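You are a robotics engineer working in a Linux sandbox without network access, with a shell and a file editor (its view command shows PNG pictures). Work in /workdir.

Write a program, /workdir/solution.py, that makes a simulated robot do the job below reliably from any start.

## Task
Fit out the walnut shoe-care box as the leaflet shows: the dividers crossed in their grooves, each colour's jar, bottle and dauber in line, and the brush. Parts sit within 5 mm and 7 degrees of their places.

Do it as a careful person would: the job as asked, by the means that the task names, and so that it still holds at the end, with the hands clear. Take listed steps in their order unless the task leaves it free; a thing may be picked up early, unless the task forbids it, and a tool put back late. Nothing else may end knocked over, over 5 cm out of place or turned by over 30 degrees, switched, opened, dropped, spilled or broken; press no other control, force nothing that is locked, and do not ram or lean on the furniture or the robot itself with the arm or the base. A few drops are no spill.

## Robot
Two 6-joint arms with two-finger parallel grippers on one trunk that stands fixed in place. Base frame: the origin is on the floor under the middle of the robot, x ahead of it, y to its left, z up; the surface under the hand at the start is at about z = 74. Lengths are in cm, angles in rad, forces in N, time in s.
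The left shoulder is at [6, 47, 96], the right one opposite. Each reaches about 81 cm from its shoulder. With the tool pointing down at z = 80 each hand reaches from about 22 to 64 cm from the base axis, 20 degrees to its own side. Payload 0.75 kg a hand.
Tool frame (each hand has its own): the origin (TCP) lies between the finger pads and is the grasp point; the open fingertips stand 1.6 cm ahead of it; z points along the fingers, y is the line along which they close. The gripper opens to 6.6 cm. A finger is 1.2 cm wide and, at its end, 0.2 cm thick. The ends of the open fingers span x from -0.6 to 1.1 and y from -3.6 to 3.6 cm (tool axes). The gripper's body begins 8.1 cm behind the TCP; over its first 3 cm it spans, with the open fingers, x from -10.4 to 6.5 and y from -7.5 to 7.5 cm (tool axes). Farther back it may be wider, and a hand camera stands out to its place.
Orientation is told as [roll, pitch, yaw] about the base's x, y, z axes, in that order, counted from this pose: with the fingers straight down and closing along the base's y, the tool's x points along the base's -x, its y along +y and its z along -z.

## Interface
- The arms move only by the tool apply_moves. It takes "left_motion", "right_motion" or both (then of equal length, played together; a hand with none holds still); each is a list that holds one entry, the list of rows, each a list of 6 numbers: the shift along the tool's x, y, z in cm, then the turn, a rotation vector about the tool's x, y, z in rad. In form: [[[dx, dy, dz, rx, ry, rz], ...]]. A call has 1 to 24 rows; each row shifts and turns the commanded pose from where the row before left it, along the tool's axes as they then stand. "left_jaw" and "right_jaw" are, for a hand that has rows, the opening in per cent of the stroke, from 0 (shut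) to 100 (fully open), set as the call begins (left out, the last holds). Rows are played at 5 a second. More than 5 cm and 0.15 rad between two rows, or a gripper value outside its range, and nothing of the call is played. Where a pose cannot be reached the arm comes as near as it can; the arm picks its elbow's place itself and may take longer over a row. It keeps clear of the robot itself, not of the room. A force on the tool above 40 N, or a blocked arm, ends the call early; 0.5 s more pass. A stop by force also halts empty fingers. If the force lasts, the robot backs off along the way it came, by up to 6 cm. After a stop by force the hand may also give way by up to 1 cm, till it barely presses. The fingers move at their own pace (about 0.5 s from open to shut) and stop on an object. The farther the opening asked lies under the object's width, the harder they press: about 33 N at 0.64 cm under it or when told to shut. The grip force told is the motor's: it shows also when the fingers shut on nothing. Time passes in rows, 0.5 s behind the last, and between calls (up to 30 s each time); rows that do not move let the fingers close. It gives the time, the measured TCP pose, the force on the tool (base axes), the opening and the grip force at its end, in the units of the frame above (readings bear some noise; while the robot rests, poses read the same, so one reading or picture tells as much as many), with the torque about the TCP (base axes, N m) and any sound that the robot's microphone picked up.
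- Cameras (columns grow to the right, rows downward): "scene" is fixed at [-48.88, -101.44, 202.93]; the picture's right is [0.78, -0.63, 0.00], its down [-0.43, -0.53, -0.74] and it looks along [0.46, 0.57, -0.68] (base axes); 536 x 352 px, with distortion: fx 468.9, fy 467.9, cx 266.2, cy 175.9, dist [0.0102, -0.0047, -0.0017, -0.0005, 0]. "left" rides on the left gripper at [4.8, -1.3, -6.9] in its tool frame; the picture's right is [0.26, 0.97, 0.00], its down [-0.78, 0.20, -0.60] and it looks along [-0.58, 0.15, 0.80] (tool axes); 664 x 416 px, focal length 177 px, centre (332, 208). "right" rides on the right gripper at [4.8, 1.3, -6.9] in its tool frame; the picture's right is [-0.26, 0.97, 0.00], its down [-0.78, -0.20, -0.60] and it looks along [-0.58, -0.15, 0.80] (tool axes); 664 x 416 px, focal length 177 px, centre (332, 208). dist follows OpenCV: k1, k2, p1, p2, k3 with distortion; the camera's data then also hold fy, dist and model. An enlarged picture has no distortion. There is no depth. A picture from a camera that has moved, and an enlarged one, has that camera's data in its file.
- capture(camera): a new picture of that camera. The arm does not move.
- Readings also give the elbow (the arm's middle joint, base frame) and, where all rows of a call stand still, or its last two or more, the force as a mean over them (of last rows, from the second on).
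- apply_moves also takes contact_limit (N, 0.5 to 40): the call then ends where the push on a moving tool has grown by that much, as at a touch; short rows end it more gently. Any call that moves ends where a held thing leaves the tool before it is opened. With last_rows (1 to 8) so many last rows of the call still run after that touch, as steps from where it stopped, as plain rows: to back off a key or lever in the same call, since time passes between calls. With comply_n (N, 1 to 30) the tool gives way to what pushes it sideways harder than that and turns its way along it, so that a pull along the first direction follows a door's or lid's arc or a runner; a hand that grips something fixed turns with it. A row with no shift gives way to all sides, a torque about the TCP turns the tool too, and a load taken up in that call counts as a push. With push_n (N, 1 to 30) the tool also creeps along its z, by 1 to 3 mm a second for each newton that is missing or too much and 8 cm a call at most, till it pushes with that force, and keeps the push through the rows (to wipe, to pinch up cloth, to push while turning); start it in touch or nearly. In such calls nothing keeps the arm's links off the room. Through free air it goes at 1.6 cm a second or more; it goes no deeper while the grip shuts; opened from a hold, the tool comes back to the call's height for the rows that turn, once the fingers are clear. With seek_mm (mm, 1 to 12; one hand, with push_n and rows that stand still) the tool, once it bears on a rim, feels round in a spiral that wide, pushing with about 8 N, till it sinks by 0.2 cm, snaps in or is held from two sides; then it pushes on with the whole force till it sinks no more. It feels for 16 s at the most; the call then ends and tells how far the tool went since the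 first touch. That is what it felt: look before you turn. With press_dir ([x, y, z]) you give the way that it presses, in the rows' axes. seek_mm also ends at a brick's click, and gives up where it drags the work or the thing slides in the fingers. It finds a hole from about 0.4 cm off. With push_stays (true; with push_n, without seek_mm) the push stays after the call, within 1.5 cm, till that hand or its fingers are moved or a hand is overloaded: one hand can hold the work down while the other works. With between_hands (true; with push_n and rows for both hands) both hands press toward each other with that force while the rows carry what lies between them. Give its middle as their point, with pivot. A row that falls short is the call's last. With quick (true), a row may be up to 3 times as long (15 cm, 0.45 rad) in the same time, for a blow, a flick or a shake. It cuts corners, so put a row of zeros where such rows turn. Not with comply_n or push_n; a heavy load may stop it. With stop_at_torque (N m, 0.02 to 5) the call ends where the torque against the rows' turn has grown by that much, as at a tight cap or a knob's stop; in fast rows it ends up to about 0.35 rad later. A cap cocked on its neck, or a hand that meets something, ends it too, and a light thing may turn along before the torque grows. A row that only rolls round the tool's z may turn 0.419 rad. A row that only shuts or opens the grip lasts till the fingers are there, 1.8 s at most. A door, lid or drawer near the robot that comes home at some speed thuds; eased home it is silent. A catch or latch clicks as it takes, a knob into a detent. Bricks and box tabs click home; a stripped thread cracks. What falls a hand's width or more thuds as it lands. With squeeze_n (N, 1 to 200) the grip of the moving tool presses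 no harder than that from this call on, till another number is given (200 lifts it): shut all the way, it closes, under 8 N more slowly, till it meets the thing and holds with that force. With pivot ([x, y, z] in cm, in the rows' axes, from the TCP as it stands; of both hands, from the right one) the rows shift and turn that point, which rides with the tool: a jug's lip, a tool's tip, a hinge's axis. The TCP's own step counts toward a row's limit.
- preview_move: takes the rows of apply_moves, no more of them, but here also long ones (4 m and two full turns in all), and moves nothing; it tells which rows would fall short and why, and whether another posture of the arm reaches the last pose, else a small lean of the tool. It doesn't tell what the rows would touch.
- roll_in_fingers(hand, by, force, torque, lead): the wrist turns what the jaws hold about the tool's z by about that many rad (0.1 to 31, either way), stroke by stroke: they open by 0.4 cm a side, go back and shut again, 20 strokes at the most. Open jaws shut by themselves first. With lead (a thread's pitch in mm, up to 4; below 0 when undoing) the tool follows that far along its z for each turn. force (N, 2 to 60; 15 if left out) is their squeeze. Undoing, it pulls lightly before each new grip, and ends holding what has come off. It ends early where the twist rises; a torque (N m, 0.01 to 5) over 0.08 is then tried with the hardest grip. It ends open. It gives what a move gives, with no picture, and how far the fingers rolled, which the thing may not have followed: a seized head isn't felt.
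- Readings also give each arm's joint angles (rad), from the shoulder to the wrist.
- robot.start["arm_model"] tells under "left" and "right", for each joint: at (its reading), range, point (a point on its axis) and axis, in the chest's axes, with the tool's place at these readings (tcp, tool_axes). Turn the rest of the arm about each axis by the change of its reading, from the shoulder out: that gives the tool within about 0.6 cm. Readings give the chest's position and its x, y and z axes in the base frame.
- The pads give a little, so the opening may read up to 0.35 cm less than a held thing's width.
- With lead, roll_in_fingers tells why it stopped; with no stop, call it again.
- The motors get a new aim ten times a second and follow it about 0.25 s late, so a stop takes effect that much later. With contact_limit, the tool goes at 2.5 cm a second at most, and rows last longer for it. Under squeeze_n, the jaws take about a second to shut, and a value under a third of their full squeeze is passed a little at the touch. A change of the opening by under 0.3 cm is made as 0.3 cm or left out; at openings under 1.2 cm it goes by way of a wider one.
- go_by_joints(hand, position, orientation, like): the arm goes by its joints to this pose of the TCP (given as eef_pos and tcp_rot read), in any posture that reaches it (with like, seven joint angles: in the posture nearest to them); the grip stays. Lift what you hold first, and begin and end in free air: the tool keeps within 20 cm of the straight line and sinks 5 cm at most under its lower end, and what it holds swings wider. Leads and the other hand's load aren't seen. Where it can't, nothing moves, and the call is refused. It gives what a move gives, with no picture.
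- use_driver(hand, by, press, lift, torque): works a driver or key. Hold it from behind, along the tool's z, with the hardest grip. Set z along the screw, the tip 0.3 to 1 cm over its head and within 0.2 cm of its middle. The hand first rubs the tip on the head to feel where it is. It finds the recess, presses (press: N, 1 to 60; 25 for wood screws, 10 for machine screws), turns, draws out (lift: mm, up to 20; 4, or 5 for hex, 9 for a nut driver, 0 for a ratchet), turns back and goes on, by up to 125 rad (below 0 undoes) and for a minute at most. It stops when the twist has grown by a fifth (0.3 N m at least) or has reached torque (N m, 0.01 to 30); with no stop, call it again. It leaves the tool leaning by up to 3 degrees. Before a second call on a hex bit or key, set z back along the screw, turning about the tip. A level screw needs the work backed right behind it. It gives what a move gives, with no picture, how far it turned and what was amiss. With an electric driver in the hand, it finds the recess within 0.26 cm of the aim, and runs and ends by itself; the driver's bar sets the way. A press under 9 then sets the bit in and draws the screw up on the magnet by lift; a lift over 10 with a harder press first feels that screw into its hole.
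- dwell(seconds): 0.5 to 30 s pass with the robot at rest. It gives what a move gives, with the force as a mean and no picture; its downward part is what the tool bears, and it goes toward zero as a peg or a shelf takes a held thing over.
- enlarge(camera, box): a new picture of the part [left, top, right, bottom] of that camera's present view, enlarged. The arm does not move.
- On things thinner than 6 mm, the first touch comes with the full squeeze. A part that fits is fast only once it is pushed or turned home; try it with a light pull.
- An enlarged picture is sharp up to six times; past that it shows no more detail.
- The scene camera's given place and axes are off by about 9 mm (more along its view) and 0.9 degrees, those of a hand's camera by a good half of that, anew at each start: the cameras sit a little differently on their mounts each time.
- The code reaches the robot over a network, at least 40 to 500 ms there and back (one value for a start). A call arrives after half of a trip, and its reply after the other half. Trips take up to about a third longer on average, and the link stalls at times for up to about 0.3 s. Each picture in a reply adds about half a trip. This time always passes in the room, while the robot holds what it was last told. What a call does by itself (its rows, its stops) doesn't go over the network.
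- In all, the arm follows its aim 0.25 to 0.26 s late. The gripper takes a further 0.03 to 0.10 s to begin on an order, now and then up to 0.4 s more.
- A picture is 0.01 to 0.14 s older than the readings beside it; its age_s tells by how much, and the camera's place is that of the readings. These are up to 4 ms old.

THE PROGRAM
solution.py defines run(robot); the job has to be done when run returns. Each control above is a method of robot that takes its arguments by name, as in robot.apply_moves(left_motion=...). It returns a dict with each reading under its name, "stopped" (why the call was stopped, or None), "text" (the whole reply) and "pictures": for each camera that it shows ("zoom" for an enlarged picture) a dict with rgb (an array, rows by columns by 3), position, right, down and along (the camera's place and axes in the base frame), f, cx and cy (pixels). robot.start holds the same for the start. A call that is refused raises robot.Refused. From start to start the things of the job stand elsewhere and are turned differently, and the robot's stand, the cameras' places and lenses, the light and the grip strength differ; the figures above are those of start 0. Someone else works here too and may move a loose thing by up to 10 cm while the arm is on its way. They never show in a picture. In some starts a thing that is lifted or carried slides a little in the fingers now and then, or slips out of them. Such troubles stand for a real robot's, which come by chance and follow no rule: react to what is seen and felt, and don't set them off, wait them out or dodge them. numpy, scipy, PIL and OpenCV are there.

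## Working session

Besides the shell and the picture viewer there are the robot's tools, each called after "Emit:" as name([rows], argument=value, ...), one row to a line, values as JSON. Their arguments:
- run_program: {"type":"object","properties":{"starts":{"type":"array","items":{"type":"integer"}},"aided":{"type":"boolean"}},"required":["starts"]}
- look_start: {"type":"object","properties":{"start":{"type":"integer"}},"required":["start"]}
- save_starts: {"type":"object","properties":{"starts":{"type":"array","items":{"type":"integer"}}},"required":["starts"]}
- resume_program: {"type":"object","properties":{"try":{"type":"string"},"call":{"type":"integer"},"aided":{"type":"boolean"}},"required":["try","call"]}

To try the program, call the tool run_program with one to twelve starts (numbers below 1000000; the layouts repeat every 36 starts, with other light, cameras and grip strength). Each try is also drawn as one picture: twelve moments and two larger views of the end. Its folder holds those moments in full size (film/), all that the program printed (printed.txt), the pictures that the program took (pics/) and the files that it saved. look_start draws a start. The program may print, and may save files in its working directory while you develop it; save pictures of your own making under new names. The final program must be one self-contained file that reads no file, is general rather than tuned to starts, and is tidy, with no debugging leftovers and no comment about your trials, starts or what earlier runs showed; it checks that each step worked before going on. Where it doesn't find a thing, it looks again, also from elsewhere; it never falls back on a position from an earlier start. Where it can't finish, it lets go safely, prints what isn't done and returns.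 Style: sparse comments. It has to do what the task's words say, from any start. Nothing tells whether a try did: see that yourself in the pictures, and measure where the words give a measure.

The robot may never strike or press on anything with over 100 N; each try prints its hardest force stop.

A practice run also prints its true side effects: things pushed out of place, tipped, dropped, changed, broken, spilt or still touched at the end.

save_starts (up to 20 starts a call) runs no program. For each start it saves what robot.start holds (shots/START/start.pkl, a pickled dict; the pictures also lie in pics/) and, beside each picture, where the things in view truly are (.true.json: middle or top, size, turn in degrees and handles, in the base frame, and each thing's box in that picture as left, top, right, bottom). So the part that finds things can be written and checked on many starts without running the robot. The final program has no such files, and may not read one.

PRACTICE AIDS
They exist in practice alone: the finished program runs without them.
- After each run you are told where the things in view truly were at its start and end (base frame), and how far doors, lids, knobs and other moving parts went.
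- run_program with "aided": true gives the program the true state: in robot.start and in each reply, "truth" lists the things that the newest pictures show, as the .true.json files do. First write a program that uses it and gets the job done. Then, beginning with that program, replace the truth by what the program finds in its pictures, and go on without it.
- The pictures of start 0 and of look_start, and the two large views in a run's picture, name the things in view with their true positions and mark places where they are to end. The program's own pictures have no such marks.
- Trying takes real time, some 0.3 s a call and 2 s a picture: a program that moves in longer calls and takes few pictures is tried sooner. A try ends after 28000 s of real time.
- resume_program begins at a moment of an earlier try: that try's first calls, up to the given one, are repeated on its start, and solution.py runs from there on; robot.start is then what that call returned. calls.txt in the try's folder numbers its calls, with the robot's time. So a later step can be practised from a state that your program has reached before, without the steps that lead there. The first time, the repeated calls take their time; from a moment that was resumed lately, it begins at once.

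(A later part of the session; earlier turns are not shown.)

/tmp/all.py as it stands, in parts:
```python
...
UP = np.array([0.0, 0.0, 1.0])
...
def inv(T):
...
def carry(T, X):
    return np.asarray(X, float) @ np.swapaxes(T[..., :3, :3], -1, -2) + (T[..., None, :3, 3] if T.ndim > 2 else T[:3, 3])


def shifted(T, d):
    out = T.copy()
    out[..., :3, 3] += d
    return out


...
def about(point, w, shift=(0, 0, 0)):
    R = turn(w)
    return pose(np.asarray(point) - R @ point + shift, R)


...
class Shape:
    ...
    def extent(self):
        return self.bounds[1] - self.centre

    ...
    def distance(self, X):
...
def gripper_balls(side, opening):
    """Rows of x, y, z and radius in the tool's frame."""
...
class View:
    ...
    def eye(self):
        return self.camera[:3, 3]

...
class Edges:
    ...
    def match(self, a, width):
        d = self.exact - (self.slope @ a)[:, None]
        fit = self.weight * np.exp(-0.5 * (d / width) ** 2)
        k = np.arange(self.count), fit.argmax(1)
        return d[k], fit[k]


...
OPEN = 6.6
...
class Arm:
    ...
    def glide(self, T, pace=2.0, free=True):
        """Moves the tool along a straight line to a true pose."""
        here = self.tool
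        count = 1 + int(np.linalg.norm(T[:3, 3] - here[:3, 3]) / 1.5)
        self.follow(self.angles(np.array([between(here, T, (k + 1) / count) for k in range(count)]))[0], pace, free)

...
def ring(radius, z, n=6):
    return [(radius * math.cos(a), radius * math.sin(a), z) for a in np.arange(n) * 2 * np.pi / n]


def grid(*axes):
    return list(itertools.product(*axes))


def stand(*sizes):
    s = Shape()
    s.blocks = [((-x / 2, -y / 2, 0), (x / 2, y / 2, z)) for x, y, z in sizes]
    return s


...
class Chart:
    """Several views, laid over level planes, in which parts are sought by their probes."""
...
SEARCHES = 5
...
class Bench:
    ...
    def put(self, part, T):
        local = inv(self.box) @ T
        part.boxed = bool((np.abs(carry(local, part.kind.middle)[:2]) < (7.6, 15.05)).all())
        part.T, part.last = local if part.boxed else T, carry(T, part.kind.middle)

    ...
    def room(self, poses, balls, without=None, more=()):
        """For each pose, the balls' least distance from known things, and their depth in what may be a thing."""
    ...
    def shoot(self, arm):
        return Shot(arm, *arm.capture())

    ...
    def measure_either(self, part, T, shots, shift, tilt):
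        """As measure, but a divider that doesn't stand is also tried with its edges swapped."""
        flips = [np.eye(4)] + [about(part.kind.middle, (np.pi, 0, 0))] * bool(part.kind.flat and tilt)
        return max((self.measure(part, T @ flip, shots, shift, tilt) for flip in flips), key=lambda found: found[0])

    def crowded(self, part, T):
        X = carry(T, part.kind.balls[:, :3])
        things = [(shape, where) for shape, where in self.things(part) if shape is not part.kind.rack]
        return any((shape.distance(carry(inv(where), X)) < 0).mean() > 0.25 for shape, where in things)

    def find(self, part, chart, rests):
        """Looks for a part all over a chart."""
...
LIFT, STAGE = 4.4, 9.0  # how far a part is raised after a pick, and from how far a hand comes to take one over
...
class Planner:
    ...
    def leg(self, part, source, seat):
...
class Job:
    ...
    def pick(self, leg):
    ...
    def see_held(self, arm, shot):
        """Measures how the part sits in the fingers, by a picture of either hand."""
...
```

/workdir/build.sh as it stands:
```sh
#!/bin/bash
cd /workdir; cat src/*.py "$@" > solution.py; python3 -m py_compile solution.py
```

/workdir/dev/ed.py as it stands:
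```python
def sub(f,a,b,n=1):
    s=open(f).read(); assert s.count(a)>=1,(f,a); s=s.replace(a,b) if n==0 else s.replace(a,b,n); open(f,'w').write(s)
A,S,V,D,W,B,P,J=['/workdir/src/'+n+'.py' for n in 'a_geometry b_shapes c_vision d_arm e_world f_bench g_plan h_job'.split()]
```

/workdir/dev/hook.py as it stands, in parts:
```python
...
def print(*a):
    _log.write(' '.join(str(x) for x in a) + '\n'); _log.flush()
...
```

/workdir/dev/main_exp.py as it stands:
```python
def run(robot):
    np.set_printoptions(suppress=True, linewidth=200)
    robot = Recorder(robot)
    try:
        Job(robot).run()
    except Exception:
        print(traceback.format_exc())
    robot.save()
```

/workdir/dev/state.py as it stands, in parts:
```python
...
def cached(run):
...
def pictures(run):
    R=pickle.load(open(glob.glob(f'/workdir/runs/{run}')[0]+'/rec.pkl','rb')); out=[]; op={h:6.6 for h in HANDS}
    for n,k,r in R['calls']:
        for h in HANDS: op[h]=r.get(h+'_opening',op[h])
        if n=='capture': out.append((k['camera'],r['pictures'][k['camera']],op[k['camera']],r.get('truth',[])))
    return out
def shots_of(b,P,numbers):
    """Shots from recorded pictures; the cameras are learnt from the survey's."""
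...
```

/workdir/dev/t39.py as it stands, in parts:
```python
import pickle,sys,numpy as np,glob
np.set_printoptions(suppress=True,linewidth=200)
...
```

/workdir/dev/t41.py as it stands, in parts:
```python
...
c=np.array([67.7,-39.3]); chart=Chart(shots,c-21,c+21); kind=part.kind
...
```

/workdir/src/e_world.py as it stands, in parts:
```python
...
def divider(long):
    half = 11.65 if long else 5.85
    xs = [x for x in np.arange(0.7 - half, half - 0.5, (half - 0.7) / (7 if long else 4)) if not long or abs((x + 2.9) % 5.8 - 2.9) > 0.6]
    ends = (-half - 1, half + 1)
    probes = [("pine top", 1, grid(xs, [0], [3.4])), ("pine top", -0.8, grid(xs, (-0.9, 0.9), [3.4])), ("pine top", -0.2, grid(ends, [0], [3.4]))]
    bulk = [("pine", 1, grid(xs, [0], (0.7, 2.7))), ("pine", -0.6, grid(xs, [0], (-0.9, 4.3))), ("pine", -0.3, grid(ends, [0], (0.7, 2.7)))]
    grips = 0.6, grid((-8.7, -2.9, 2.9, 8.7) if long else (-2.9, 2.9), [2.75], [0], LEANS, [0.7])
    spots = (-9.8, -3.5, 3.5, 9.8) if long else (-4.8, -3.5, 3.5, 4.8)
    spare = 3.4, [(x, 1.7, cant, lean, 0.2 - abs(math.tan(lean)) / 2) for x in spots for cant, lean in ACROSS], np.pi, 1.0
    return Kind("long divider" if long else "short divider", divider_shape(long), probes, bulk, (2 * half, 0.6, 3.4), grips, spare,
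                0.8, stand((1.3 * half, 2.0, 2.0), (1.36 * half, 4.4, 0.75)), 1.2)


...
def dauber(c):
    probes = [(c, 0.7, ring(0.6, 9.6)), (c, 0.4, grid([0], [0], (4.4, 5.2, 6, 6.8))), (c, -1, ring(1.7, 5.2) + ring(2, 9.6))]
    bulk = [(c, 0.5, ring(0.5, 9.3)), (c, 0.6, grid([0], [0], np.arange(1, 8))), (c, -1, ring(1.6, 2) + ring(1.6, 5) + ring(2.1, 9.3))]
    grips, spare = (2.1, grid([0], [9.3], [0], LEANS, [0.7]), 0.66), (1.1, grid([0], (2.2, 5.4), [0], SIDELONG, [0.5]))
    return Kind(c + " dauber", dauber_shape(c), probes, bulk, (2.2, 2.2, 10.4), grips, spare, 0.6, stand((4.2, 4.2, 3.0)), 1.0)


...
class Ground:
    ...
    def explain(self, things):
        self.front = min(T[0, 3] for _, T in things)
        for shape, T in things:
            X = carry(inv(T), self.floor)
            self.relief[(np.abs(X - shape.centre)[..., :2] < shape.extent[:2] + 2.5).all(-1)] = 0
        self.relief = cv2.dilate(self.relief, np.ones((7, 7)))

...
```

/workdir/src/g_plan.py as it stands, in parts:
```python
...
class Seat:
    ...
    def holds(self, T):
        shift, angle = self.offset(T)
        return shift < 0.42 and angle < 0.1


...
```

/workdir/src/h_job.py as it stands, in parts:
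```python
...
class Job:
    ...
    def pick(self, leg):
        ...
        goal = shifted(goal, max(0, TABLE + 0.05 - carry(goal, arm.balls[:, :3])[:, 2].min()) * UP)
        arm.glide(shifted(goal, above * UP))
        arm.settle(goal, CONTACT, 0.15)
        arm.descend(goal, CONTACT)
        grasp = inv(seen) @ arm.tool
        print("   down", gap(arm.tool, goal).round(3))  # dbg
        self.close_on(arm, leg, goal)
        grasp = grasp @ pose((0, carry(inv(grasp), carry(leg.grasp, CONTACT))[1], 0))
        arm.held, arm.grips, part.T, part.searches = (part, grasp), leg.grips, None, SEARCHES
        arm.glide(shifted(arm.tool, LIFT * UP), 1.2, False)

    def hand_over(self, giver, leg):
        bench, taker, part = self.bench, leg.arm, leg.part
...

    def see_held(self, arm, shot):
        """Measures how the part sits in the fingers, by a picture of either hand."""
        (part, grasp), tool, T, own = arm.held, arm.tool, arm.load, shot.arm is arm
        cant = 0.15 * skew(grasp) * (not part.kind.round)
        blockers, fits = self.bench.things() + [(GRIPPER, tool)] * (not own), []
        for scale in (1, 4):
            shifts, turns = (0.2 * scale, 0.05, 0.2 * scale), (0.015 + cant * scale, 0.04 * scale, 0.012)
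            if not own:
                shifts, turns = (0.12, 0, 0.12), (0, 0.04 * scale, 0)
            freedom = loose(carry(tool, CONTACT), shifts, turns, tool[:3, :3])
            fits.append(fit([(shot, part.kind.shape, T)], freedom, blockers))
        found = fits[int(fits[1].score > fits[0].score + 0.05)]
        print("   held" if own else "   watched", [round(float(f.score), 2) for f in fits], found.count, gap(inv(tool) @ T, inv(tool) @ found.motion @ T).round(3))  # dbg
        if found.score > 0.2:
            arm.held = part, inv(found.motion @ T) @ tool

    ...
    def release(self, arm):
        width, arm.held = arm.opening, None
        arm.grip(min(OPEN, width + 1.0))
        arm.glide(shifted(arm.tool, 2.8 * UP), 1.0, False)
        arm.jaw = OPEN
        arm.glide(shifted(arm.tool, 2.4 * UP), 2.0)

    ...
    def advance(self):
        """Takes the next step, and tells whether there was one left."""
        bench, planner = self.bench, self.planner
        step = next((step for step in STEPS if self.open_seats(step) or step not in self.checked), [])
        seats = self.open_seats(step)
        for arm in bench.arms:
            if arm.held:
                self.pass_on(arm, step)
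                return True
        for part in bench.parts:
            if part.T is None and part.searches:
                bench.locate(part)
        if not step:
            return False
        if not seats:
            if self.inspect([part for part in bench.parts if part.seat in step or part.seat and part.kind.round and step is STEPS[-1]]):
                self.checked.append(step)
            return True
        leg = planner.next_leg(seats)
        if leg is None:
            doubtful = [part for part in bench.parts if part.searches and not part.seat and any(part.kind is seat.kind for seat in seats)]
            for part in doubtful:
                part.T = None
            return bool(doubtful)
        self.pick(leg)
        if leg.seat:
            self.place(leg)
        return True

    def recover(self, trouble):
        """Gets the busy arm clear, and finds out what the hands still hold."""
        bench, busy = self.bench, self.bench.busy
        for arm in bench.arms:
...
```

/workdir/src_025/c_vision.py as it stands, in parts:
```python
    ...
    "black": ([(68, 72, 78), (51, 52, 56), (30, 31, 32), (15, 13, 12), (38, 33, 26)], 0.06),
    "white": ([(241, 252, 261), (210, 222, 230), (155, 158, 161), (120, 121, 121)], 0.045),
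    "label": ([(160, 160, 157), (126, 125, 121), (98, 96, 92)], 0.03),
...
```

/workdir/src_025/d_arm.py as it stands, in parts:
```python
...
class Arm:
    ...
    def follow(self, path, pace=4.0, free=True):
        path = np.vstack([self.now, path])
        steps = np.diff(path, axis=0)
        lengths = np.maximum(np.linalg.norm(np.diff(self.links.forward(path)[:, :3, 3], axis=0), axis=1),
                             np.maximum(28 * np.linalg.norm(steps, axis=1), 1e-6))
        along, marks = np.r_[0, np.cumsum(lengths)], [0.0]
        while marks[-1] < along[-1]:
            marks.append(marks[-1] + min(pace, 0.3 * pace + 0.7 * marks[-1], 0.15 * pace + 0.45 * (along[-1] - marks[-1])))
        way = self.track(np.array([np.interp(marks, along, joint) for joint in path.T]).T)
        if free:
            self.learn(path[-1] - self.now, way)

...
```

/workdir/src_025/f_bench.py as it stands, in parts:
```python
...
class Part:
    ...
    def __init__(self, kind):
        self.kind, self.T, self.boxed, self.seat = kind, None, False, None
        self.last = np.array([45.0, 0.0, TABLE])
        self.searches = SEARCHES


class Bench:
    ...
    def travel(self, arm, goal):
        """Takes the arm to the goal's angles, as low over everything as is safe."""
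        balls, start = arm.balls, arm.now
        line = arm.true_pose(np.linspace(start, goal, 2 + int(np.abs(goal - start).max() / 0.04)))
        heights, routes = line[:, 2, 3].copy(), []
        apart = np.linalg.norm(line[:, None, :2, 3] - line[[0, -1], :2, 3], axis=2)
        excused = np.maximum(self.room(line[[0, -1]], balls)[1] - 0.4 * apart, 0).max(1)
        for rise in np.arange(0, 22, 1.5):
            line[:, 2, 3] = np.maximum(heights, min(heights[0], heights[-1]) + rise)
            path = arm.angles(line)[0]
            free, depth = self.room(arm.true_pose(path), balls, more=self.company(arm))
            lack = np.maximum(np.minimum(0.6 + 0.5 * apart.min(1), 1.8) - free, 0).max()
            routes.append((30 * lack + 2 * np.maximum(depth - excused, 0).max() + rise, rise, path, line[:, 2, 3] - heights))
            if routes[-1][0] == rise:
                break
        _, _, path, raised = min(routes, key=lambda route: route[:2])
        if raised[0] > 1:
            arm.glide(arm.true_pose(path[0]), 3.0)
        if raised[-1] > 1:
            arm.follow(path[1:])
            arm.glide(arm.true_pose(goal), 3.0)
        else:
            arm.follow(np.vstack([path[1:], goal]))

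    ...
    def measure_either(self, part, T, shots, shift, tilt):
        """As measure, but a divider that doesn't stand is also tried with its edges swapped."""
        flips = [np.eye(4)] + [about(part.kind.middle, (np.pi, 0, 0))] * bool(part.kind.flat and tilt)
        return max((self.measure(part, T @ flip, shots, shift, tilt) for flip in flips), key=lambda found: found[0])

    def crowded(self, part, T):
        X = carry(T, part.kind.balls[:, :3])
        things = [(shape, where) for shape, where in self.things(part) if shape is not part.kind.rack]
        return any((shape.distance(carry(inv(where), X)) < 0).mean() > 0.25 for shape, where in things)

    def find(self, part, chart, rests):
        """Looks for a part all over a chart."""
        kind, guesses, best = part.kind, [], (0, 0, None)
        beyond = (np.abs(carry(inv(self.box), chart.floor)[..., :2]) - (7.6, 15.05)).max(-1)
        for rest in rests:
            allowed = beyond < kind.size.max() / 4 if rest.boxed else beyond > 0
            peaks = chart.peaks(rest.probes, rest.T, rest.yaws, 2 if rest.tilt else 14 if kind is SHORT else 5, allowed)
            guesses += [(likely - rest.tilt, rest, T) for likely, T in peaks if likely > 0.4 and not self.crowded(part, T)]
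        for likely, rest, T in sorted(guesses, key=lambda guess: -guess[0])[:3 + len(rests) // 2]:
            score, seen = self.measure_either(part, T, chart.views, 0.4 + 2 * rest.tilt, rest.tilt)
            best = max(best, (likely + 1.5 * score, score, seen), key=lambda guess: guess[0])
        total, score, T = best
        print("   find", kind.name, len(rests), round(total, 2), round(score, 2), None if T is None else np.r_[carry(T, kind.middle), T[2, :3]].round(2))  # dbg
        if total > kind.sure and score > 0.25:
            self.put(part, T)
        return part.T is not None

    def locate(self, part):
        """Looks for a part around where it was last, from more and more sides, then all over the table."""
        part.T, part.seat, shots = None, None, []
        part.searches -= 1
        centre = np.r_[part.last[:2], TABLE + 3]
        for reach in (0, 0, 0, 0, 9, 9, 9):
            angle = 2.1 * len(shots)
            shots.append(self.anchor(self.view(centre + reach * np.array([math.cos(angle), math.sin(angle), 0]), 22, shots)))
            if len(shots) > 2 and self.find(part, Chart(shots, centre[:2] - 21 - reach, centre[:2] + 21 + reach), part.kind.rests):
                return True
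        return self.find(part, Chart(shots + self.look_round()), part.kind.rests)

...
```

```bash
cd /workdir/dev && cat > e1.py <<'E'
from ed import *
sub(W,'stand((1.3 * half, 2.0, 2.0), (1.36 * half, 4.4, 0.75))','stand((1.16 * half + 2, 2.0, 2.0), (1.16 * half + 2.7, 4.9, 0.8))')
sub(V,'''    "white": (''','''    "dark": ([(48, 48, 50), (30, 31, 32), (15, 13, 12), (41, 33, 22), (56, 47, 35)], 0.07),
    "brass": ([(210, 190, 110), (164, 139, 68), (120, 92, 34), (99, 68, 19)], 0.09),
    "white": (''')
sub(W,'''    probes = [(c, 0.7, ring(0.6, 9.6)), (c, 0.4, grid([0], [0], (4.4, 5.2, 6, 6.8))), (c, -1, ring(1.7, 5.2) + ring(2, 9.6))]
    bulk = [(c, 0.5, ring(0.5, 9.3)), (c, 0.6, grid([0], [0], np.arange(1, 8))), (c, -1, ring(1.6, 2) + ring(1.6, 5) + ring(2.1, 9.3))]
''','''    m, band = c.replace("black", "dark"), ("brass", 0.3, [(0, 0, 7.7)])
    probes = [(m, 0.7, ring(0.6, 9.6)), (m, 0.4, grid([0], [0], (4.4, 5.2, 6, 6.8))), band, (m, -1, ring(1.7, 5.2) + ring(2, 9.6))]
    bulk = [(m, 0.4, ring(0.5, 9.3)), (m, 0.5, grid([0], [0], np.arange(1, 7))), band, (m, -1, ring(1.6, 2) + ring(1.6, 5) + ring(2.1, 9.3))]
''')
sub(B,'''        self.searches = SEARCHES

''','''        self.searches, self.vain = SEARCHES, []  # where it was reached for in vain

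''')
sub(B,'''        """As measure, but a divider that doesn't stand is also tried with its edges swapped."""
        flips = [np.eye(4)] + [about(part.kind.middle, (np.pi, 0, 0))] * bool(part.kind.flat and tilt)
''','''        """As measure, but a divider that doesn't stand is also tried with its edges swapped."""
        flips = [np.eye(4)] + [about(part.kind.middle, (np.pi, 0, 0))] * bool(part.kind.flat and T[2, 2] < 0.9)
''')
sub(B,'''    def find(self, part, chart, rests):
        """Looks for a part all over a chart."""
        kind, guesses, best = part.kind, [], (0, 0, None)
''','''    def find(self, part, chart, rests, fading=0.0):
        """Looks for a part all over a chart. With fading, a sighting counts for less the farther it is from the last."""
        kind, guesses, best = part.kind, [], (0, 0, None)
''')
sub(B,'''            guesses += [(likely - rest.tilt, rest, T) for likely, T in peaks if likely > 0.4 and not self.crowded(part, T)]
        for likely, rest, T in sorted(guesses, key=lambda guess: -guess[0])[:3 + len(rests) // 2]:
            score, seen = self.measure_either(part, T, chart.views, 0.4 + 2 * rest.tilt, rest.tilt)
            best = max(best, (likely + 1.5 * score, score, seen), key=lambda guess: guess[0])
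''','''            guesses += [(likely - rest.tilt - part.doubt(T, fading), rest, T) for likely, T in peaks if likely > 0.4 and not self.crowded(part, T)]
        for likely, rest, T in sorted(guesses, key=lambda guess: -guess[0])[:3 + len(rests) // 2]:
            score, seen = self.measure_either(part, T, chart.views, 0.4 + 2 * rest.tilt, rest.tilt)
            if not self.crowded(part, seen):
                best = max(best, (likely + 1.5 * score, score, seen), key=lambda guess: guess[0])
''')
sub(B,'''            self.put(part, T)
        return part.T is not None
''','''            self.put(part, T)
        elif T is not None and not fading:
            part.last = carry(T, kind.middle)
        return part.T is not None
''')
sub(B,'''centre[:2] + 21 + reach), part.kind.rests):''','''centre[:2] + 21 + reach), part.kind.rests, 0.01):''')
sub(B,'''  # where it was reached for in vain
''','''  # where it was reached for in vain

    def doubt(self, T, fading):
        away = np.linalg.norm(np.array([self.last] + self.vain) - carry(T, self.kind.middle), axis=1)
        return fading * min(away[0], 25) + 0.12 * (away[1:] < 3.5).sum()
''')
sub(P,'return shift < 0.42 and angle < 0.1','return shift < (0.42 if self.kind.size[1] > 3 else 0.32) and angle < 0.1')
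sub(D,'''        if free:
            self.learn''','''        if free and self.reply[self.hand + "_ft_force"][2] < 10:
            self.learn''')
sub(J,'''        arm.glide(shifted(arm.tool, 2.8 * UP), 1.0, False)
''','''        steps = np.array([shifted(arm.tool, rise * UP) for rise in np.arange(2.8, 7)])
        arm.glide(steps[np.minimum(self.bench.room(steps, gripper_balls(arm.side, OPEN))[0], 0.2).argmax()], 1.0, False)
''')
sub(J,'''        arm.held, arm.grips, part.T, part.searches = (part, grasp), leg.grips, None, SEARCHES
''','''        arm.held, arm.grips = (part, grasp), leg.grips
        part.T, part.searches, part.vain = None, SEARCHES, []
''')
sub(J,'''        self.pick(leg)
        if leg.seat:
''','''        try:
            self.pick(leg)
        except Mishap:
            leg.part.vain += [] if leg.arm.held else [leg.part.last]
            leg.part.T = leg.part.T if len(leg.part.vain) % 2 else None
            raise
        if leg.seat:
''')
E
python3 e1.py; python3 t41.py 3; python3 t41.py 4; cat > t43.py <<'E'
from state import *
import contextlib,io,re
for run in sys.argv[1:]:
    with contextlib.redirect_stdout(io.StringIO()):
        b=cached(run); P=pictures(run); shots=shots_of(b,P,range(1,21)); chart=Chart(shots)
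    keep=[p.T for p in b.parts]; out=[]
    for p in b.parts[12:16]: p.T=None
    for p,T in zip(b.parts[12:16],keep[12:16]):
        s=io.StringIO()
        with contextlib.redirect_stdout(s): b.find(p,chart,p.kind.rests[:1])
        out.append(' '.join(s.getvalue().split()[4:6])+(' ok' if p.T is not None and T is not None and np.linalg.norm(p.T-T)<1 else ' BAD'))
    print(run,out,[ ' '.join(l.split()[4:6]) for l in open(f'/workdir/runs/{run}/log.txt') if re.match(r'   find \w+ dauber 1 ',l)])
E
python3 t43.py 026_start35 024_start6 024_start15 023_start3 026_start32 024_start28
```

```text
   box fit 0.8 0.78 38 [ 0.129 -0.11  -0.105 -0.002 -0.002  0.018]
0.77 False [ 67.1 -44.4  75.1] [-1.  0.  0.] 0.62
0.63 False [ 62.6 -41.4  75.1] [-1.  0.  0.] 0.2
0.55 False [ 54.2 -31.5  79.2] [0. 0. 1.] 0.13
0.51 False [ 53.9 -31.5  79.8] [0. 0. 1.] 0.13
0.46 False [ 56.6 -31.5  79.8] [0. 0. 1.] 0.16
0.45 False [ 56.9 -31.5  79.2] [0. 0. 1.] 0.09
0.39 False [ 82.7 -52.8  79.2] [0. 0. 1.] 0.11
0.37 False [ 71.6 -28.8  79.8] [0. 0. 1.] 0.17
0.36 False [ 56.9 -51.6  78.7] [-0.5  0.   0.9] 0.14
0.35 False [ 68.3 -24.3  79.2] [0. 0. 1.] 0.11
0.34 False [ 80.9 -52.8  79.8] [0. 0. 1.] 0.11
0.34 False [ 71.9 -24.   79.2] [0. 0. 1.] 0.18
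0.33 False [ 84.5 -54.   79.8] [0. 0. 1.] 0.14
0.3 False [ 65.  -43.5  77.3] [-0.8  0.   0.5] 0.32
0.28 False [ 72.8 -25.2  77.3] [-0.8  0.   0.5] 0.35
0.22 False [ 84.8 -26.7  78.7] [-0.5  0.   0.9] 0.28
   box fit 0.8 0.78 38 [ 0.129 -0.11  -0.105 -0.002 -0.002  0.018]
   box fit 0.72 0.73 114 [0.067 0.037 0.008 0.002 0.001 0.005]
0.76 False [ 67.1 -44.4  75.1] [-1.  0.  0.] 0.61
0.59 False [ 62.9 -41.4  75.1] [-1.  0.  0.] 0.21
0.39 True [ 50.3 -28.8  79.2] [0. 0. 1.] 0.13
0.36 False [ 56.9 -51.6  78.7] [-0.5  0.   0.9] 0.12
0.35 False [ 50.3 -26.7  79.2] [0. 0. 1.] 0.15
0.35 False [ 68.3 -24.3  79.2] [0. 0. 1.] 0.11
0.34 False [ 50.  -25.8  78.7] [-0.5  0.   0.9] 0.29
0.34 False [ 50.9 -33.6  79.2] [0. 0. 1.] 0.13
0.33 False [ 50.9 -33.3  79.8] [0. 0. 1.] 0.09
0.32 False [ 54.2 -32.1  79.2] [0. 0. 1.] 0.13
0.32 False [ 66.8 -25.5  79.8] [0. 0. 1.] 0.08
0.32 False [ 56.9 -31.8  79.8] [0. 0. 1.] 0.15
0.32 True [ 50.  -29.4  79.8] [0. 0. 1.] 0.12
0.32 False [ 52.1 -24.9  77.3] [-0.8  0.   0.5] 0.29
0.31 False [ 54.8 -31.8  79.8] [0. 0. 1.] 0.1
0.29 False [ 65.9 -44.7  77.3] [-0.8  0.   0.5] 0.49
026_start35 ['1.58 0.54 ok', '1.39 0.53 ok', '1.65 0.58 ok', '1.73 0.68 ok'] ['1.2 0.39', '1.21 0.44', '1.46 0.46', '1.46 0.5']
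024_start6 ['1.67 0.57 ok', '1.44 0.53 ok', '1.55 0.57 ok', '1.6 0.6 ok'] ['1.2 0.41', '1.19 0.42', '1.25 0.41', '1.37 0.47']
024_start15 ['1.78 0.66 ok', '1.7 0.66 ok', '1.83 0.63 ok', '1.82 0.71 ok'] ['1.36 0.48', '1.45 0.52', '1.57 0.48', '1.53 0.52']
023_start3 ['1.54 0.55 ok', '1.68 0.61 ok', '1.52 0.57 ok', '1.73 0.63 ok'] ['1.16 0.4', '1.4 0.48', '1.31 0.41', '1.53 0.49']
026_start32 ['1.57 0.52 ok', '1.37 0.49 ok', '1.45 0.54 ok', '1.69 0.63 ok'] ['1.2 0.42', '1.15 0.4', '1.2 0.4', '1.46 0.45']
024_start28 ['1.65 0.58 ok', '1.45 0.55 ok', '1.59 0.58 ok', '1.71 0.64 ok'] ['1.23 0.43', '1.22 0.43', '1.33 0.44', '1.57 0.52'][ WARN:0@2.450] global loadsave.cpp:1063 imwrite_ Unsupported depth image for selected encoder is fallbacked to CV_8U.
[ WARN:0@2.774] global loadsave.cpp:1063 imwrite_ Unsupported depth image for selected encoder is fallbacked to CV_8U.
```

```bash
cd /workdir && sed -i 's/0.6, stand((4.2, 4.2, 3.0)), 1.0)/0.6, stand((4.2, 4.2, 3.0)), 1.1)/' src/e_world.py && sed -n '76,152p' runs/026_start33/log.txt | cut -c1-150 | grep -v "box fit 0.[5-9]"; python3 dev/t39.py 026_start33 88 108 walnut short | cut -c1-260
```

```text
  pick short divider right score 0.58 off [ 0.11  0.07 -0.12  0.    0.   -0.  ] lean 0 cost 0.4  
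   down [ 0.027  0.052 -0.003 -0.001  0.001 -0.004]
   opening 0.49 [ 0.02   0.009  0.036 -0.005  0.003  0.003]
   [call 86 picture 27]
   held [0.74, 0.74] 52 [ 0.028  0.005 -0.017 -0.003 -0.008 -0.003]
   hover [-0.059  0.029  0.197 -0.002 -0.003  0.   ]
   work 3.7 2.8 left 2.64 [ 0.004  0.026 -2.64  -0.    -0.005  0.004]
   work 2.8 2.3 left 2.3 [-0.084 -0.018 -2.304 -0.001  0.002  0.002]
   work 2.3 -0.3 left 0.0 [-0.084 -0.037 -0.002  0.001  0.004 -0.   ]
   [call 95 picture 28]
  placed short divider 0.76 [-0.013  0.018  0.027 -0.    -0.01  -0.002]
   [call 97 picture 29]
  pick short divider right score 0.56 off [ 0.02 -0.08 -0.13  0.    0.   -0.  ] lean 16 cost 0.7  
   down [ 0.003  0.039 -0.14   0.004  0.006 -0.001]
   opening 0.49 [ 0.033  0.029 -0.15   0.004  0.006 -0.001]
   STOP 105 stopped in row 9 (right hand): the held thing left the tool; the commanded pose is now the measured one
MISHAP stopped in row 9 (right hand): the held thing left the tool; the commanded pose is now the measured one opening 0.0 [42.5 -6.5 84.2]
   [call 111 picture 30]
   box fit 0.21 0.16 822 [ 0.503  0.283  0.189  0.005 -0.014  0.01 ]
MISHAP the box isn't where it was opening 6.6 [43.3 -8.7 99.6]
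   [call 113 picture 31]
   [call 115 picture 32]
   [call 118 picture 33]
   [call 120 picture 34]
   [call 122 picture 35]
   [call 125 picture 36]
   find short divider 28 2.25 0.89 [ 29.79 -23.56  76.47   0.     0.     1.  ]
   [call 128 picture 37]
  pick short divider right score 0.58 off [-0.02 -0.38 -0.08  0.    0.   -0.  ] lean 16 cost 1.5  
   down [-0.077  0.016 -0.136  0.008  0.005 -0.001]
   opening 0.49 [-0.009  0.029 -0.136  0.008  0.002 -0.003]
   [call 139 picture 38]
   held [0.64, 0.64] 53 [-0.04  -0.002 -0.006  0.002  0.001 -0.002]
   hover [ 0.021 -0.019  0.197  0.004 -0.001 -0.001]
   work 3.7 2.8 left 3.29 [-0.223  0.042 -3.285 -0.004  0.008  0.002]
   [call 145 picture 39]
   [call 146 picture 40]
   held [0.66, 0.67] 54 [-0.05  -0.008 -0.011  0.002 -0.014  0.   ]
   watched [0.56, 0.56] 152 [ 0.02   0.    -0.043 -0.    -0.011 -0.   ]
   hover [-0.018  0.049 -0.146  0.001 -0.005  0.   ]
   work 3.7 2.8 left 2.53 [ 0.127  0.009 -2.533  0.003 -0.007  0.003]
   work 2.8 2.3 left 2.09 [ 0.149  0.083 -2.094  0.005 -0.005  0.003]
   work 2.3 -0.3 left -0.01 [ 0.131  0.05   0.01   0.007 -0.003 -0.001]
   [call 155 picture 41]
  placed short divider 0.73 [ 0.03  -0.002  0.058 -0.     0.005 -0.004]
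   [call 158 picture 42]
  pick short divider right score 0.14 off [-0.12  0.12 -0.    0.    0.    0.  ] lean 32 cost 2.3  
MISHAP the short divider isn't where it was opening 6.56 [ 26.7 -24.   82.5]
   [call 160 picture 43]
   [call 162 picture 44]
   [call 165 picture 45]
   find short divider 28 2.04 0.76 [ 37.38 -10.34  74.18   0.01   1.    -0.01]
   [call 169 picture 46]
  pick short divider left score 0.7 off [ 0.03 -0.07 -0.   -0.   -0.02 -0.  ] lean 30 cost 14.3  spare
   down [ 0.015  0.066 -0.053  0.01   0.003 -0.003]
   opening 3.3 [ 0.065  0.017 -0.001  0.006  0.003 -0.002]
   [call 181 picture 47]
   held [0.52, 0.52] 142 [-0.117  0.074 -0.037 -0.015  0.001 -0.011]
88 r 2 [47.54, -11.84, 82.53] 0.49 [1.7, 1.2, -0.8] ('walnu', [49.0, -3.0, 76.2], 89.0, 0) ('short', [28.6, -14.7, 76.5], 5.0, 0) ('short', [49.9, -11.6, 80.4], -1.0, 1) ('short', [29.4, -23.1, 76.5], 5.0, 0)
89 r 21 [47.48, -11.84, 81.47] 0.49 [-3.3, -2.8, 0.2] ('walnu', [48.9, -3.0, 76.2], 89.0, 0) ('short', [28.6, -14.7, 76.5], 5.0, 0) ('short', [49.9, -11.6, 79.3], -1.0, 1) ('short', [29.4, -23.1, 76.5], 5.0, 0)
90 r 15 [47.57, -11.8, 81.13] 0.49 [0.9, 0.7, 2.0] ('walnu', [48.9, -3.0, 76.2], 89.0, 0) ('short', [28.6, -14.7, 76.5], 5.0, 0) ('short', [50.0, -11.5, 79.0], -1.0, 0) ('short', [29.4, -23.1, 76.5], 5.0, 0)
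91 r 19 [47.58, -11.79, 78.83] 0.49 [-6.3, -4.8, 6.0] ('walnu', [48.9, -3.0, 76.2], 89.0, 0) ('short', [28.6, -14.7, 76.5], 5.0, 0) ('short', [50.0, -11.5, 76.7], -1.0, 0) ('short', [29.4, -23.1, 76.5], 5.0, 0)
92 r 2 [47.61, -11.84, 78.5] 1.5 [1.4, 1.1, 0.7] ('walnu', [48.9, -3.0, 76.2], 89.0, 0) ('short', [28.6, -14.7, 76.5], 5.0, 0) ('short', [50.0, -11.5, 76.7], -1.0, 0) ('short', [29.4, -23.1, 76.5], 5.0, 0)
93 r 7 [47.65, -11.84, 81.45] 1.5 [-0.5, -0.2, -2.0] ('walnu', [48.9, -3.0, 76.2], 89.0, 0) ('short', [28.6, -14.7, 76.5], 5.0, 0) ('short', [50.0, -11.5, 76.7], -1.0, 0) ('short', [29.4, -23.1, 76.5], 5.0, 0)
94 r 5 [47.63, -11.8, 84.11] 6.6 [-0.7, -0.2, -2.5] ('walnu', [48.9, -3.0, 76.2], 89.0, 0) ('short', [28.6, -14.7, 76.5], 5.0, 0) ('short', [50.0, -11.5, 76.7], -1.0, 0) ('short', [29.4, -23.1, 76.5], 5.0, 0)
95 r cap    ('walnu', [48.9, -3.0, 76.2], 89.0, 0) ('short', [28.6, -14.7, 76.5], 5.0, 0) ('short', [50.0, -11.5, 76.7], -1.0, 0) ('short', [29.4, -23.1, 76.5], 5.0, 0)
96 r 15 [26.0, -15.69, 82.96] 6.6 [2.0, 3.0, -0.7] ('walnu', [48.9, -3.0, 76.2], 89.0, 0) ('short', [28.6, -14.7, 76.5], 5.0, 0) ('short', [50.0, -11.5, 76.7], -1.0, 0) ('short', [29.4, -23.1, 76.5], 5.0, 0)
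97 r cap    ('walnu', [48.9, -3.0, 76.2], 89.0, 0) ('short', [28.6, -14.7, 76.5], 5.0, 0) ('short', [50.0, -11.5, 76.7], -1.0, 0) ('short', [29.4, -23.1, 76.5], 5.0, 0)
98 r 6 [26.13, -15.81, 80.6] 2.31 [1.0, 0.4, 1.7] ('walnu', [48.9, -3.0, 76.2], 89.0, 0) ('short', [28.6, -14.7, 76.5], 5.0, 0) ('short', [50.0, -11.5, 76.7], -1.0, 0) ('short', [29.4, -23.1, 76.5], 5.0, 0)
99 r 6 [26.14, -15.63, 79.17] 2.31 [-0.2, 1.2, 3.1] ('walnu', [48.9, -3.0, 76.2], 89.0, 0) ('short', [28.6, -14.7, 76.5], 5.0, 0) ('short', [50.0, -11.5, 76.7], -1.0, 0) ('short', [29.4, -23.1, 76.5], 5.0, 0)
100 r 3 [26.11, -15.68, 78.73] 2.31 [0.5, -0.7, 1.3] ('walnu', [48.9, -3.0, 76.2], 89.0, 0) ('short', [28.6, -14.7, 76.5], 5.0, 0) ('short', [50.0, -11.5, 76.7], -1.0, 0) ('short', [29.4, -23.1, 76.5], 5.0, 0)
101 r 2 [26.05, -15.8, 78.73] 2.31 [0.7, -1.4, 0.0] ('walnu', [48.9, -3.0, 76.2], 89.0, 0) ('short', [28.6, -14.7, 76.5], 5.0, 0) ('short', [50.0, -11.5, 76.7], -1.0, 0) ('short', [29.4, -23.1, 76.5], 5.0, 0)
102 r 2 [26.02, -15.79, 78.74] 0.49 [0.9, -1.2, 0.3] ('walnu', [48.9, -3.0, 76.2], 89.0, 0) ('short', [28.5, -14.8, 76.5], 5.0, 0) ('short', [50.0, -11.5, 76.7], -1.0, 0) ('short', [29.4, -23.1, 76.5], 6.0, 0)
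103 r 9 [25.95, -15.93, 82.84] 0.48 [-0.8, -1.4, -2.4] ('walnu', [48.9, -3.0, 76.2], 89.0, 0) ('short', [27.8, -15.0, 78.6], 6.0, 22) ('short', [50.0, -11.5, 76.7], -1.0, 0) ('short', [29.3, -23.3, 76.5], 6.0, 0)
104 r 4 [25.9, -16.07, 83.98] 0.48 [0.8, 0.0, -3.3] ('walnu', [48.9, -3.0, 76.2], 89.0, 0) ('short', [27.8, -15.2, 79.7], 6.0, 23) ('short', [50.0, -11.5, 76.7], -1.0, 0) ('short', [29.3, -23.4, 76.5], 5.0, 0)
105 r 14 [42.23, -6.96, 84.2] 0.0 [1.4, 1.2, 0.5] ('walnu', [51.0, -2.7, 76.2], 95.0, 0) ('short', [36.8, -10.3, 74.3], -31.0, 90) ('short', [52.8, -11.1, 76.7], 4.0, 0) ('short', [29.3, -23.4, 76.5], 5.0, 0)
106 r 2 [42.23, -6.97, 84.19] 0.0 [0.5, 1.5, 0.9] ('walnu', [51.0, -2.7, 76.2], 95.0, 0) ('short', [36.8, -10.3, 74.3], -31.0, 90) ('short', [52.8, -11.1, 76.7], 4.0, 0) ('short', [29.3, -23.4, 76.5], 5.0, 0)
107 r 2 [42.23, -6.98, 84.18] 1.0 [1.7, 1.4, 0.7] ('walnu', [51.0, -2.7, 76.2], 95.0, 0) ('short', [36.8, -10.3, 74.3], -31.0, 90) ('short', [52.8, -11.1, 76.7], 4.0, 0) ('short', [29.3, -23.4, 76.5], 5.0, 0)
108 r 7 [42.25, -7.03, 87.97] 1.0 [-1.0, -0.8, -2.1] ('walnu', [51.0, -2.7, 76.2], 95.0, 0) ('short', [36.8, -10.3, 74.3], -31.0, 90) ('short', [52.8, -11.1, 76.7], 4.0, 0) ('short', [29.3, -23.4, 76.5], 5.0, 0)
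```

```bash
cd /workdir && sed -n '186,262p' runs/026_start33/log.txt | cut -c1-150 | grep -v "box fit 0.[5-9]" | grep -v "\[call" ; grep -n "call" runs/026_start33/log.txt | sed -n '60,75p' | tr '\n' ' '
```

```text
  pick black jar left score 0.45 off [ 0.    0.07 -0.06  0.    0.    0.  ] lean 0 cost 2.7 relay 
   down [ 0.022 -0.084 -0.005 -0.004 -0.002 -0.003]
   opening 3.96 [ 0.063  0.045 -0.016 -0.001 -0.004  0.002]
DROP black jar [42.1 27.7 80.7]
MISHAP dropped opening 6.56 [43.3 29.9 82.4]
   find black jar 13 1.64 0.54 [41.39 25.89 76.6   0.    0.    1.  ]
  pick black jar left score 0.5 off [ 0.05  0.04 -0.07  0.    0.    0.  ] lean 0 cost 2.7 relay 
   down [-0.012  0.054 -0.004  0.004  0.001 -0.002]
   opening 3.96 [-0.01   0.037  0.027  0.001  0.003 -0.   ]
   held [0.51, 0.51] 89 [-0.006  0.036 -0.053 -0.008 -0.009 -0.   ]
   down [-0.179  0.267 -0.49   0.01   0.01   0.002]
   work -0.2 -0.6 left 0.5 [-0.219  0.338 -0.503  0.015  0.013  0.   ]
  placed black jar 0.54 [ 0.405 -0.771  0.296 -0.091  0.01   0.   ]
  pick brown jar right score 0.42 off [ 0.04  0.16 -0.08  0.    0.    0.  ] lean 44 cost 2.0  
   down [-0.093 -0.018 -0.11  -0.001  0.005 -0.004]
   opening 3.96 [-0.06  -0.041 -0.074 -0.001  0.009 -0.002]
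   held [0.43, 0.43] 101 [ 0.094  0.022 -0.208 -0.003  0.029  0.002]
   down [-0.035 -0.058  0.02  -0.001  0.001 -0.   ]
  placed brown jar 0.47 [-0.024 -0.041 -0.075 -0.017  0.017 -0.   ]
  pick red jar left score 0.37 off [0.07 0.04 0.02 0.   0.   0.  ] lean 40 cost 1.6  
   down [-0.032  0.036 -0.078  0.003  0.003  0.002]
   opening 3.98 [-0.012  0.026 -0.047  0.003  0.002  0.002]
   held [0.3, 0.3] 94 [ 0.083  0.054 -0.153 -0.01   0.009  0.006]
   down [-0.03   0.023  0.032 -0.002  0.001  0.002]
  placed red jar 0.44 [-0.087 -0.142 -0.012 -0.017  0.03  -0.   ]
  pick blue jar left score 0.37 off [ 0.11  0.14 -0.16  0.    0.    0.  ] lean 32 cost 0.9  
   down [ 0.01   0.032 -0.002 -0.    -0.001 -0.   ]
   opening 3.98 [ 0.051 -0.048 -0.06  -0.004 -0.004  0.003]
   held [0.4, 0.39] 93 [ 0.042 -0.042 -0.071  0.004  0.022 -0.002]
   down [-0.075 -0.048  0.045 -0.005  0.004  0.001]
  placed blue jar 0.5 [-0.079  0.009 -0.032 -0.006  0.025 -0.   ]
  pick black jar right score 0.35 off [0.02 0.11 0.04 0.   0.   0.  ] lean 16 cost 0.2  
   down [-0.075  0.063  0.045  0.001 -0.     0.001]
   opening 4.44 [-0.085  0.034  0.036 -0.    -0.002  0.002]
MISHAP the fingers missed the black jar opening 4.44 [32.9  2.6 79.8]
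  pick black jar right score 0.42 off [ 0.06 -0.19  0.2   0.    0.    0.  ] lean 16 cost 0.2  
   down [-0.012 -0.044 -0.074 -0.003 -0.     0.005]
   opening 3.96 [-0.101  0.022  0.014  0.001  0.005  0.004]
   held [0.42, 0.43] 92 [ 0.576  0.086 -0.47  -0.009  0.077  0.002]
   down [ 0.12  -0.063 -0.222 -0.002 -0.003 -0.001]
   work -0.2 -0.6 left 0.14 [ 0.024 -0.152 -0.135 -0.006  0.006  0.001]
197:   [call 249 picture 60] 199:   [call 252 picture 61] 204:   [call 261 picture 62] 209:   [call 270 picture 63] 212:   [call 273 picture 64] 216:   [call 283 picture 65] 220:   [call 291 picture 66] 223:   [call 294 picture 67] 228:   [call 306 picture 68] 232:   [call 312 picture 69] 235:   [call 315 picture 70] 239:   [call 326 picture 71] 243:   [call 332 picture 72] 246:   [call 335 picture 73] 252:   [call 344 picture 74] 257:   [call 353 picture 75] 
```

```bash
cd /workdir/dev && cat > e1.py <<'E'
from ed import *
sub(W,'''            self.relief[(np.abs(X - shape.centre)[..., :2] < shape.extent[:2] + 2.5).all(-1)] = 0
''','''            beyond = (np.abs(X - shape.centre)[..., :2] - shape.extent[:2]).max(-1)
            self.relief[beyond < 2.5] = 0
            self.bare = np.minimum(self.bare, beyond - 1)
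''')
sub(B,'''        return any((shape.distance(carry(inv(where), X)) < 0).mean() > 0.25 for shape, where in things)
''','''        return any((shape.distance(carry(inv(where), X)) < 0.7 * (shape is part.kind.shape)).mean() > 0.25 for shape, where in things)
''')
sub(B,'''np.minimum(0.6 + 0.5 * apart.min(1), 1.8) - free''','''np.minimum(0.6 + 0.5 * apart.min(1), 3.0 if arm.held else 1.8) - free''')
sub(J,'''        arm.glide(shifted(arm.tool, LIFT * UP), 1.2, False)
''','''        arm.glide(shifted(arm.tool, LIFT * UP), 1.2, False)
        self.see_held(arm, bench.shoot(arm), trim=False)
''')
sub(J,'''    def see_held(self, arm, shot):
        """Measures how the part sits in the fingers, by a picture of either hand."""''','''    def see_held(self, arm, shot, trim=True):
        """Measures how the part sits in the fingers, by a picture of either hand. Without trim, only a real slide counts."""''')
sub(J,'''        found = fits[int(fits[1].score > fits[0].score + 0.05)]
''','''        slid = fits[1].score > fits[0].score + 0.05
        found = fits[int(slid)]
''')
sub(J,'''        if found.score > 0.2:
''','''        if found.score > 0.2 and (trim or slid):
''')
sub(J,'''print("   held" if own else "   watched",''','''print("   lifted" if not trim else "   held" if own else "   watched",''')
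E
python3 e1.py; rm -f cache/*.pkl; cd ..; cat > dev/scenes.py <<'E'

SCENES = {1: ['short', 'dauber'], 2: ['bottle', 'dauber'], 36: ['brush'], 37: ['long', 'jar']}
E
./build.sh dev/hook.py dev/scenes.py dev/drop.py dev/main_exp.py
```

```text
(no output)
```

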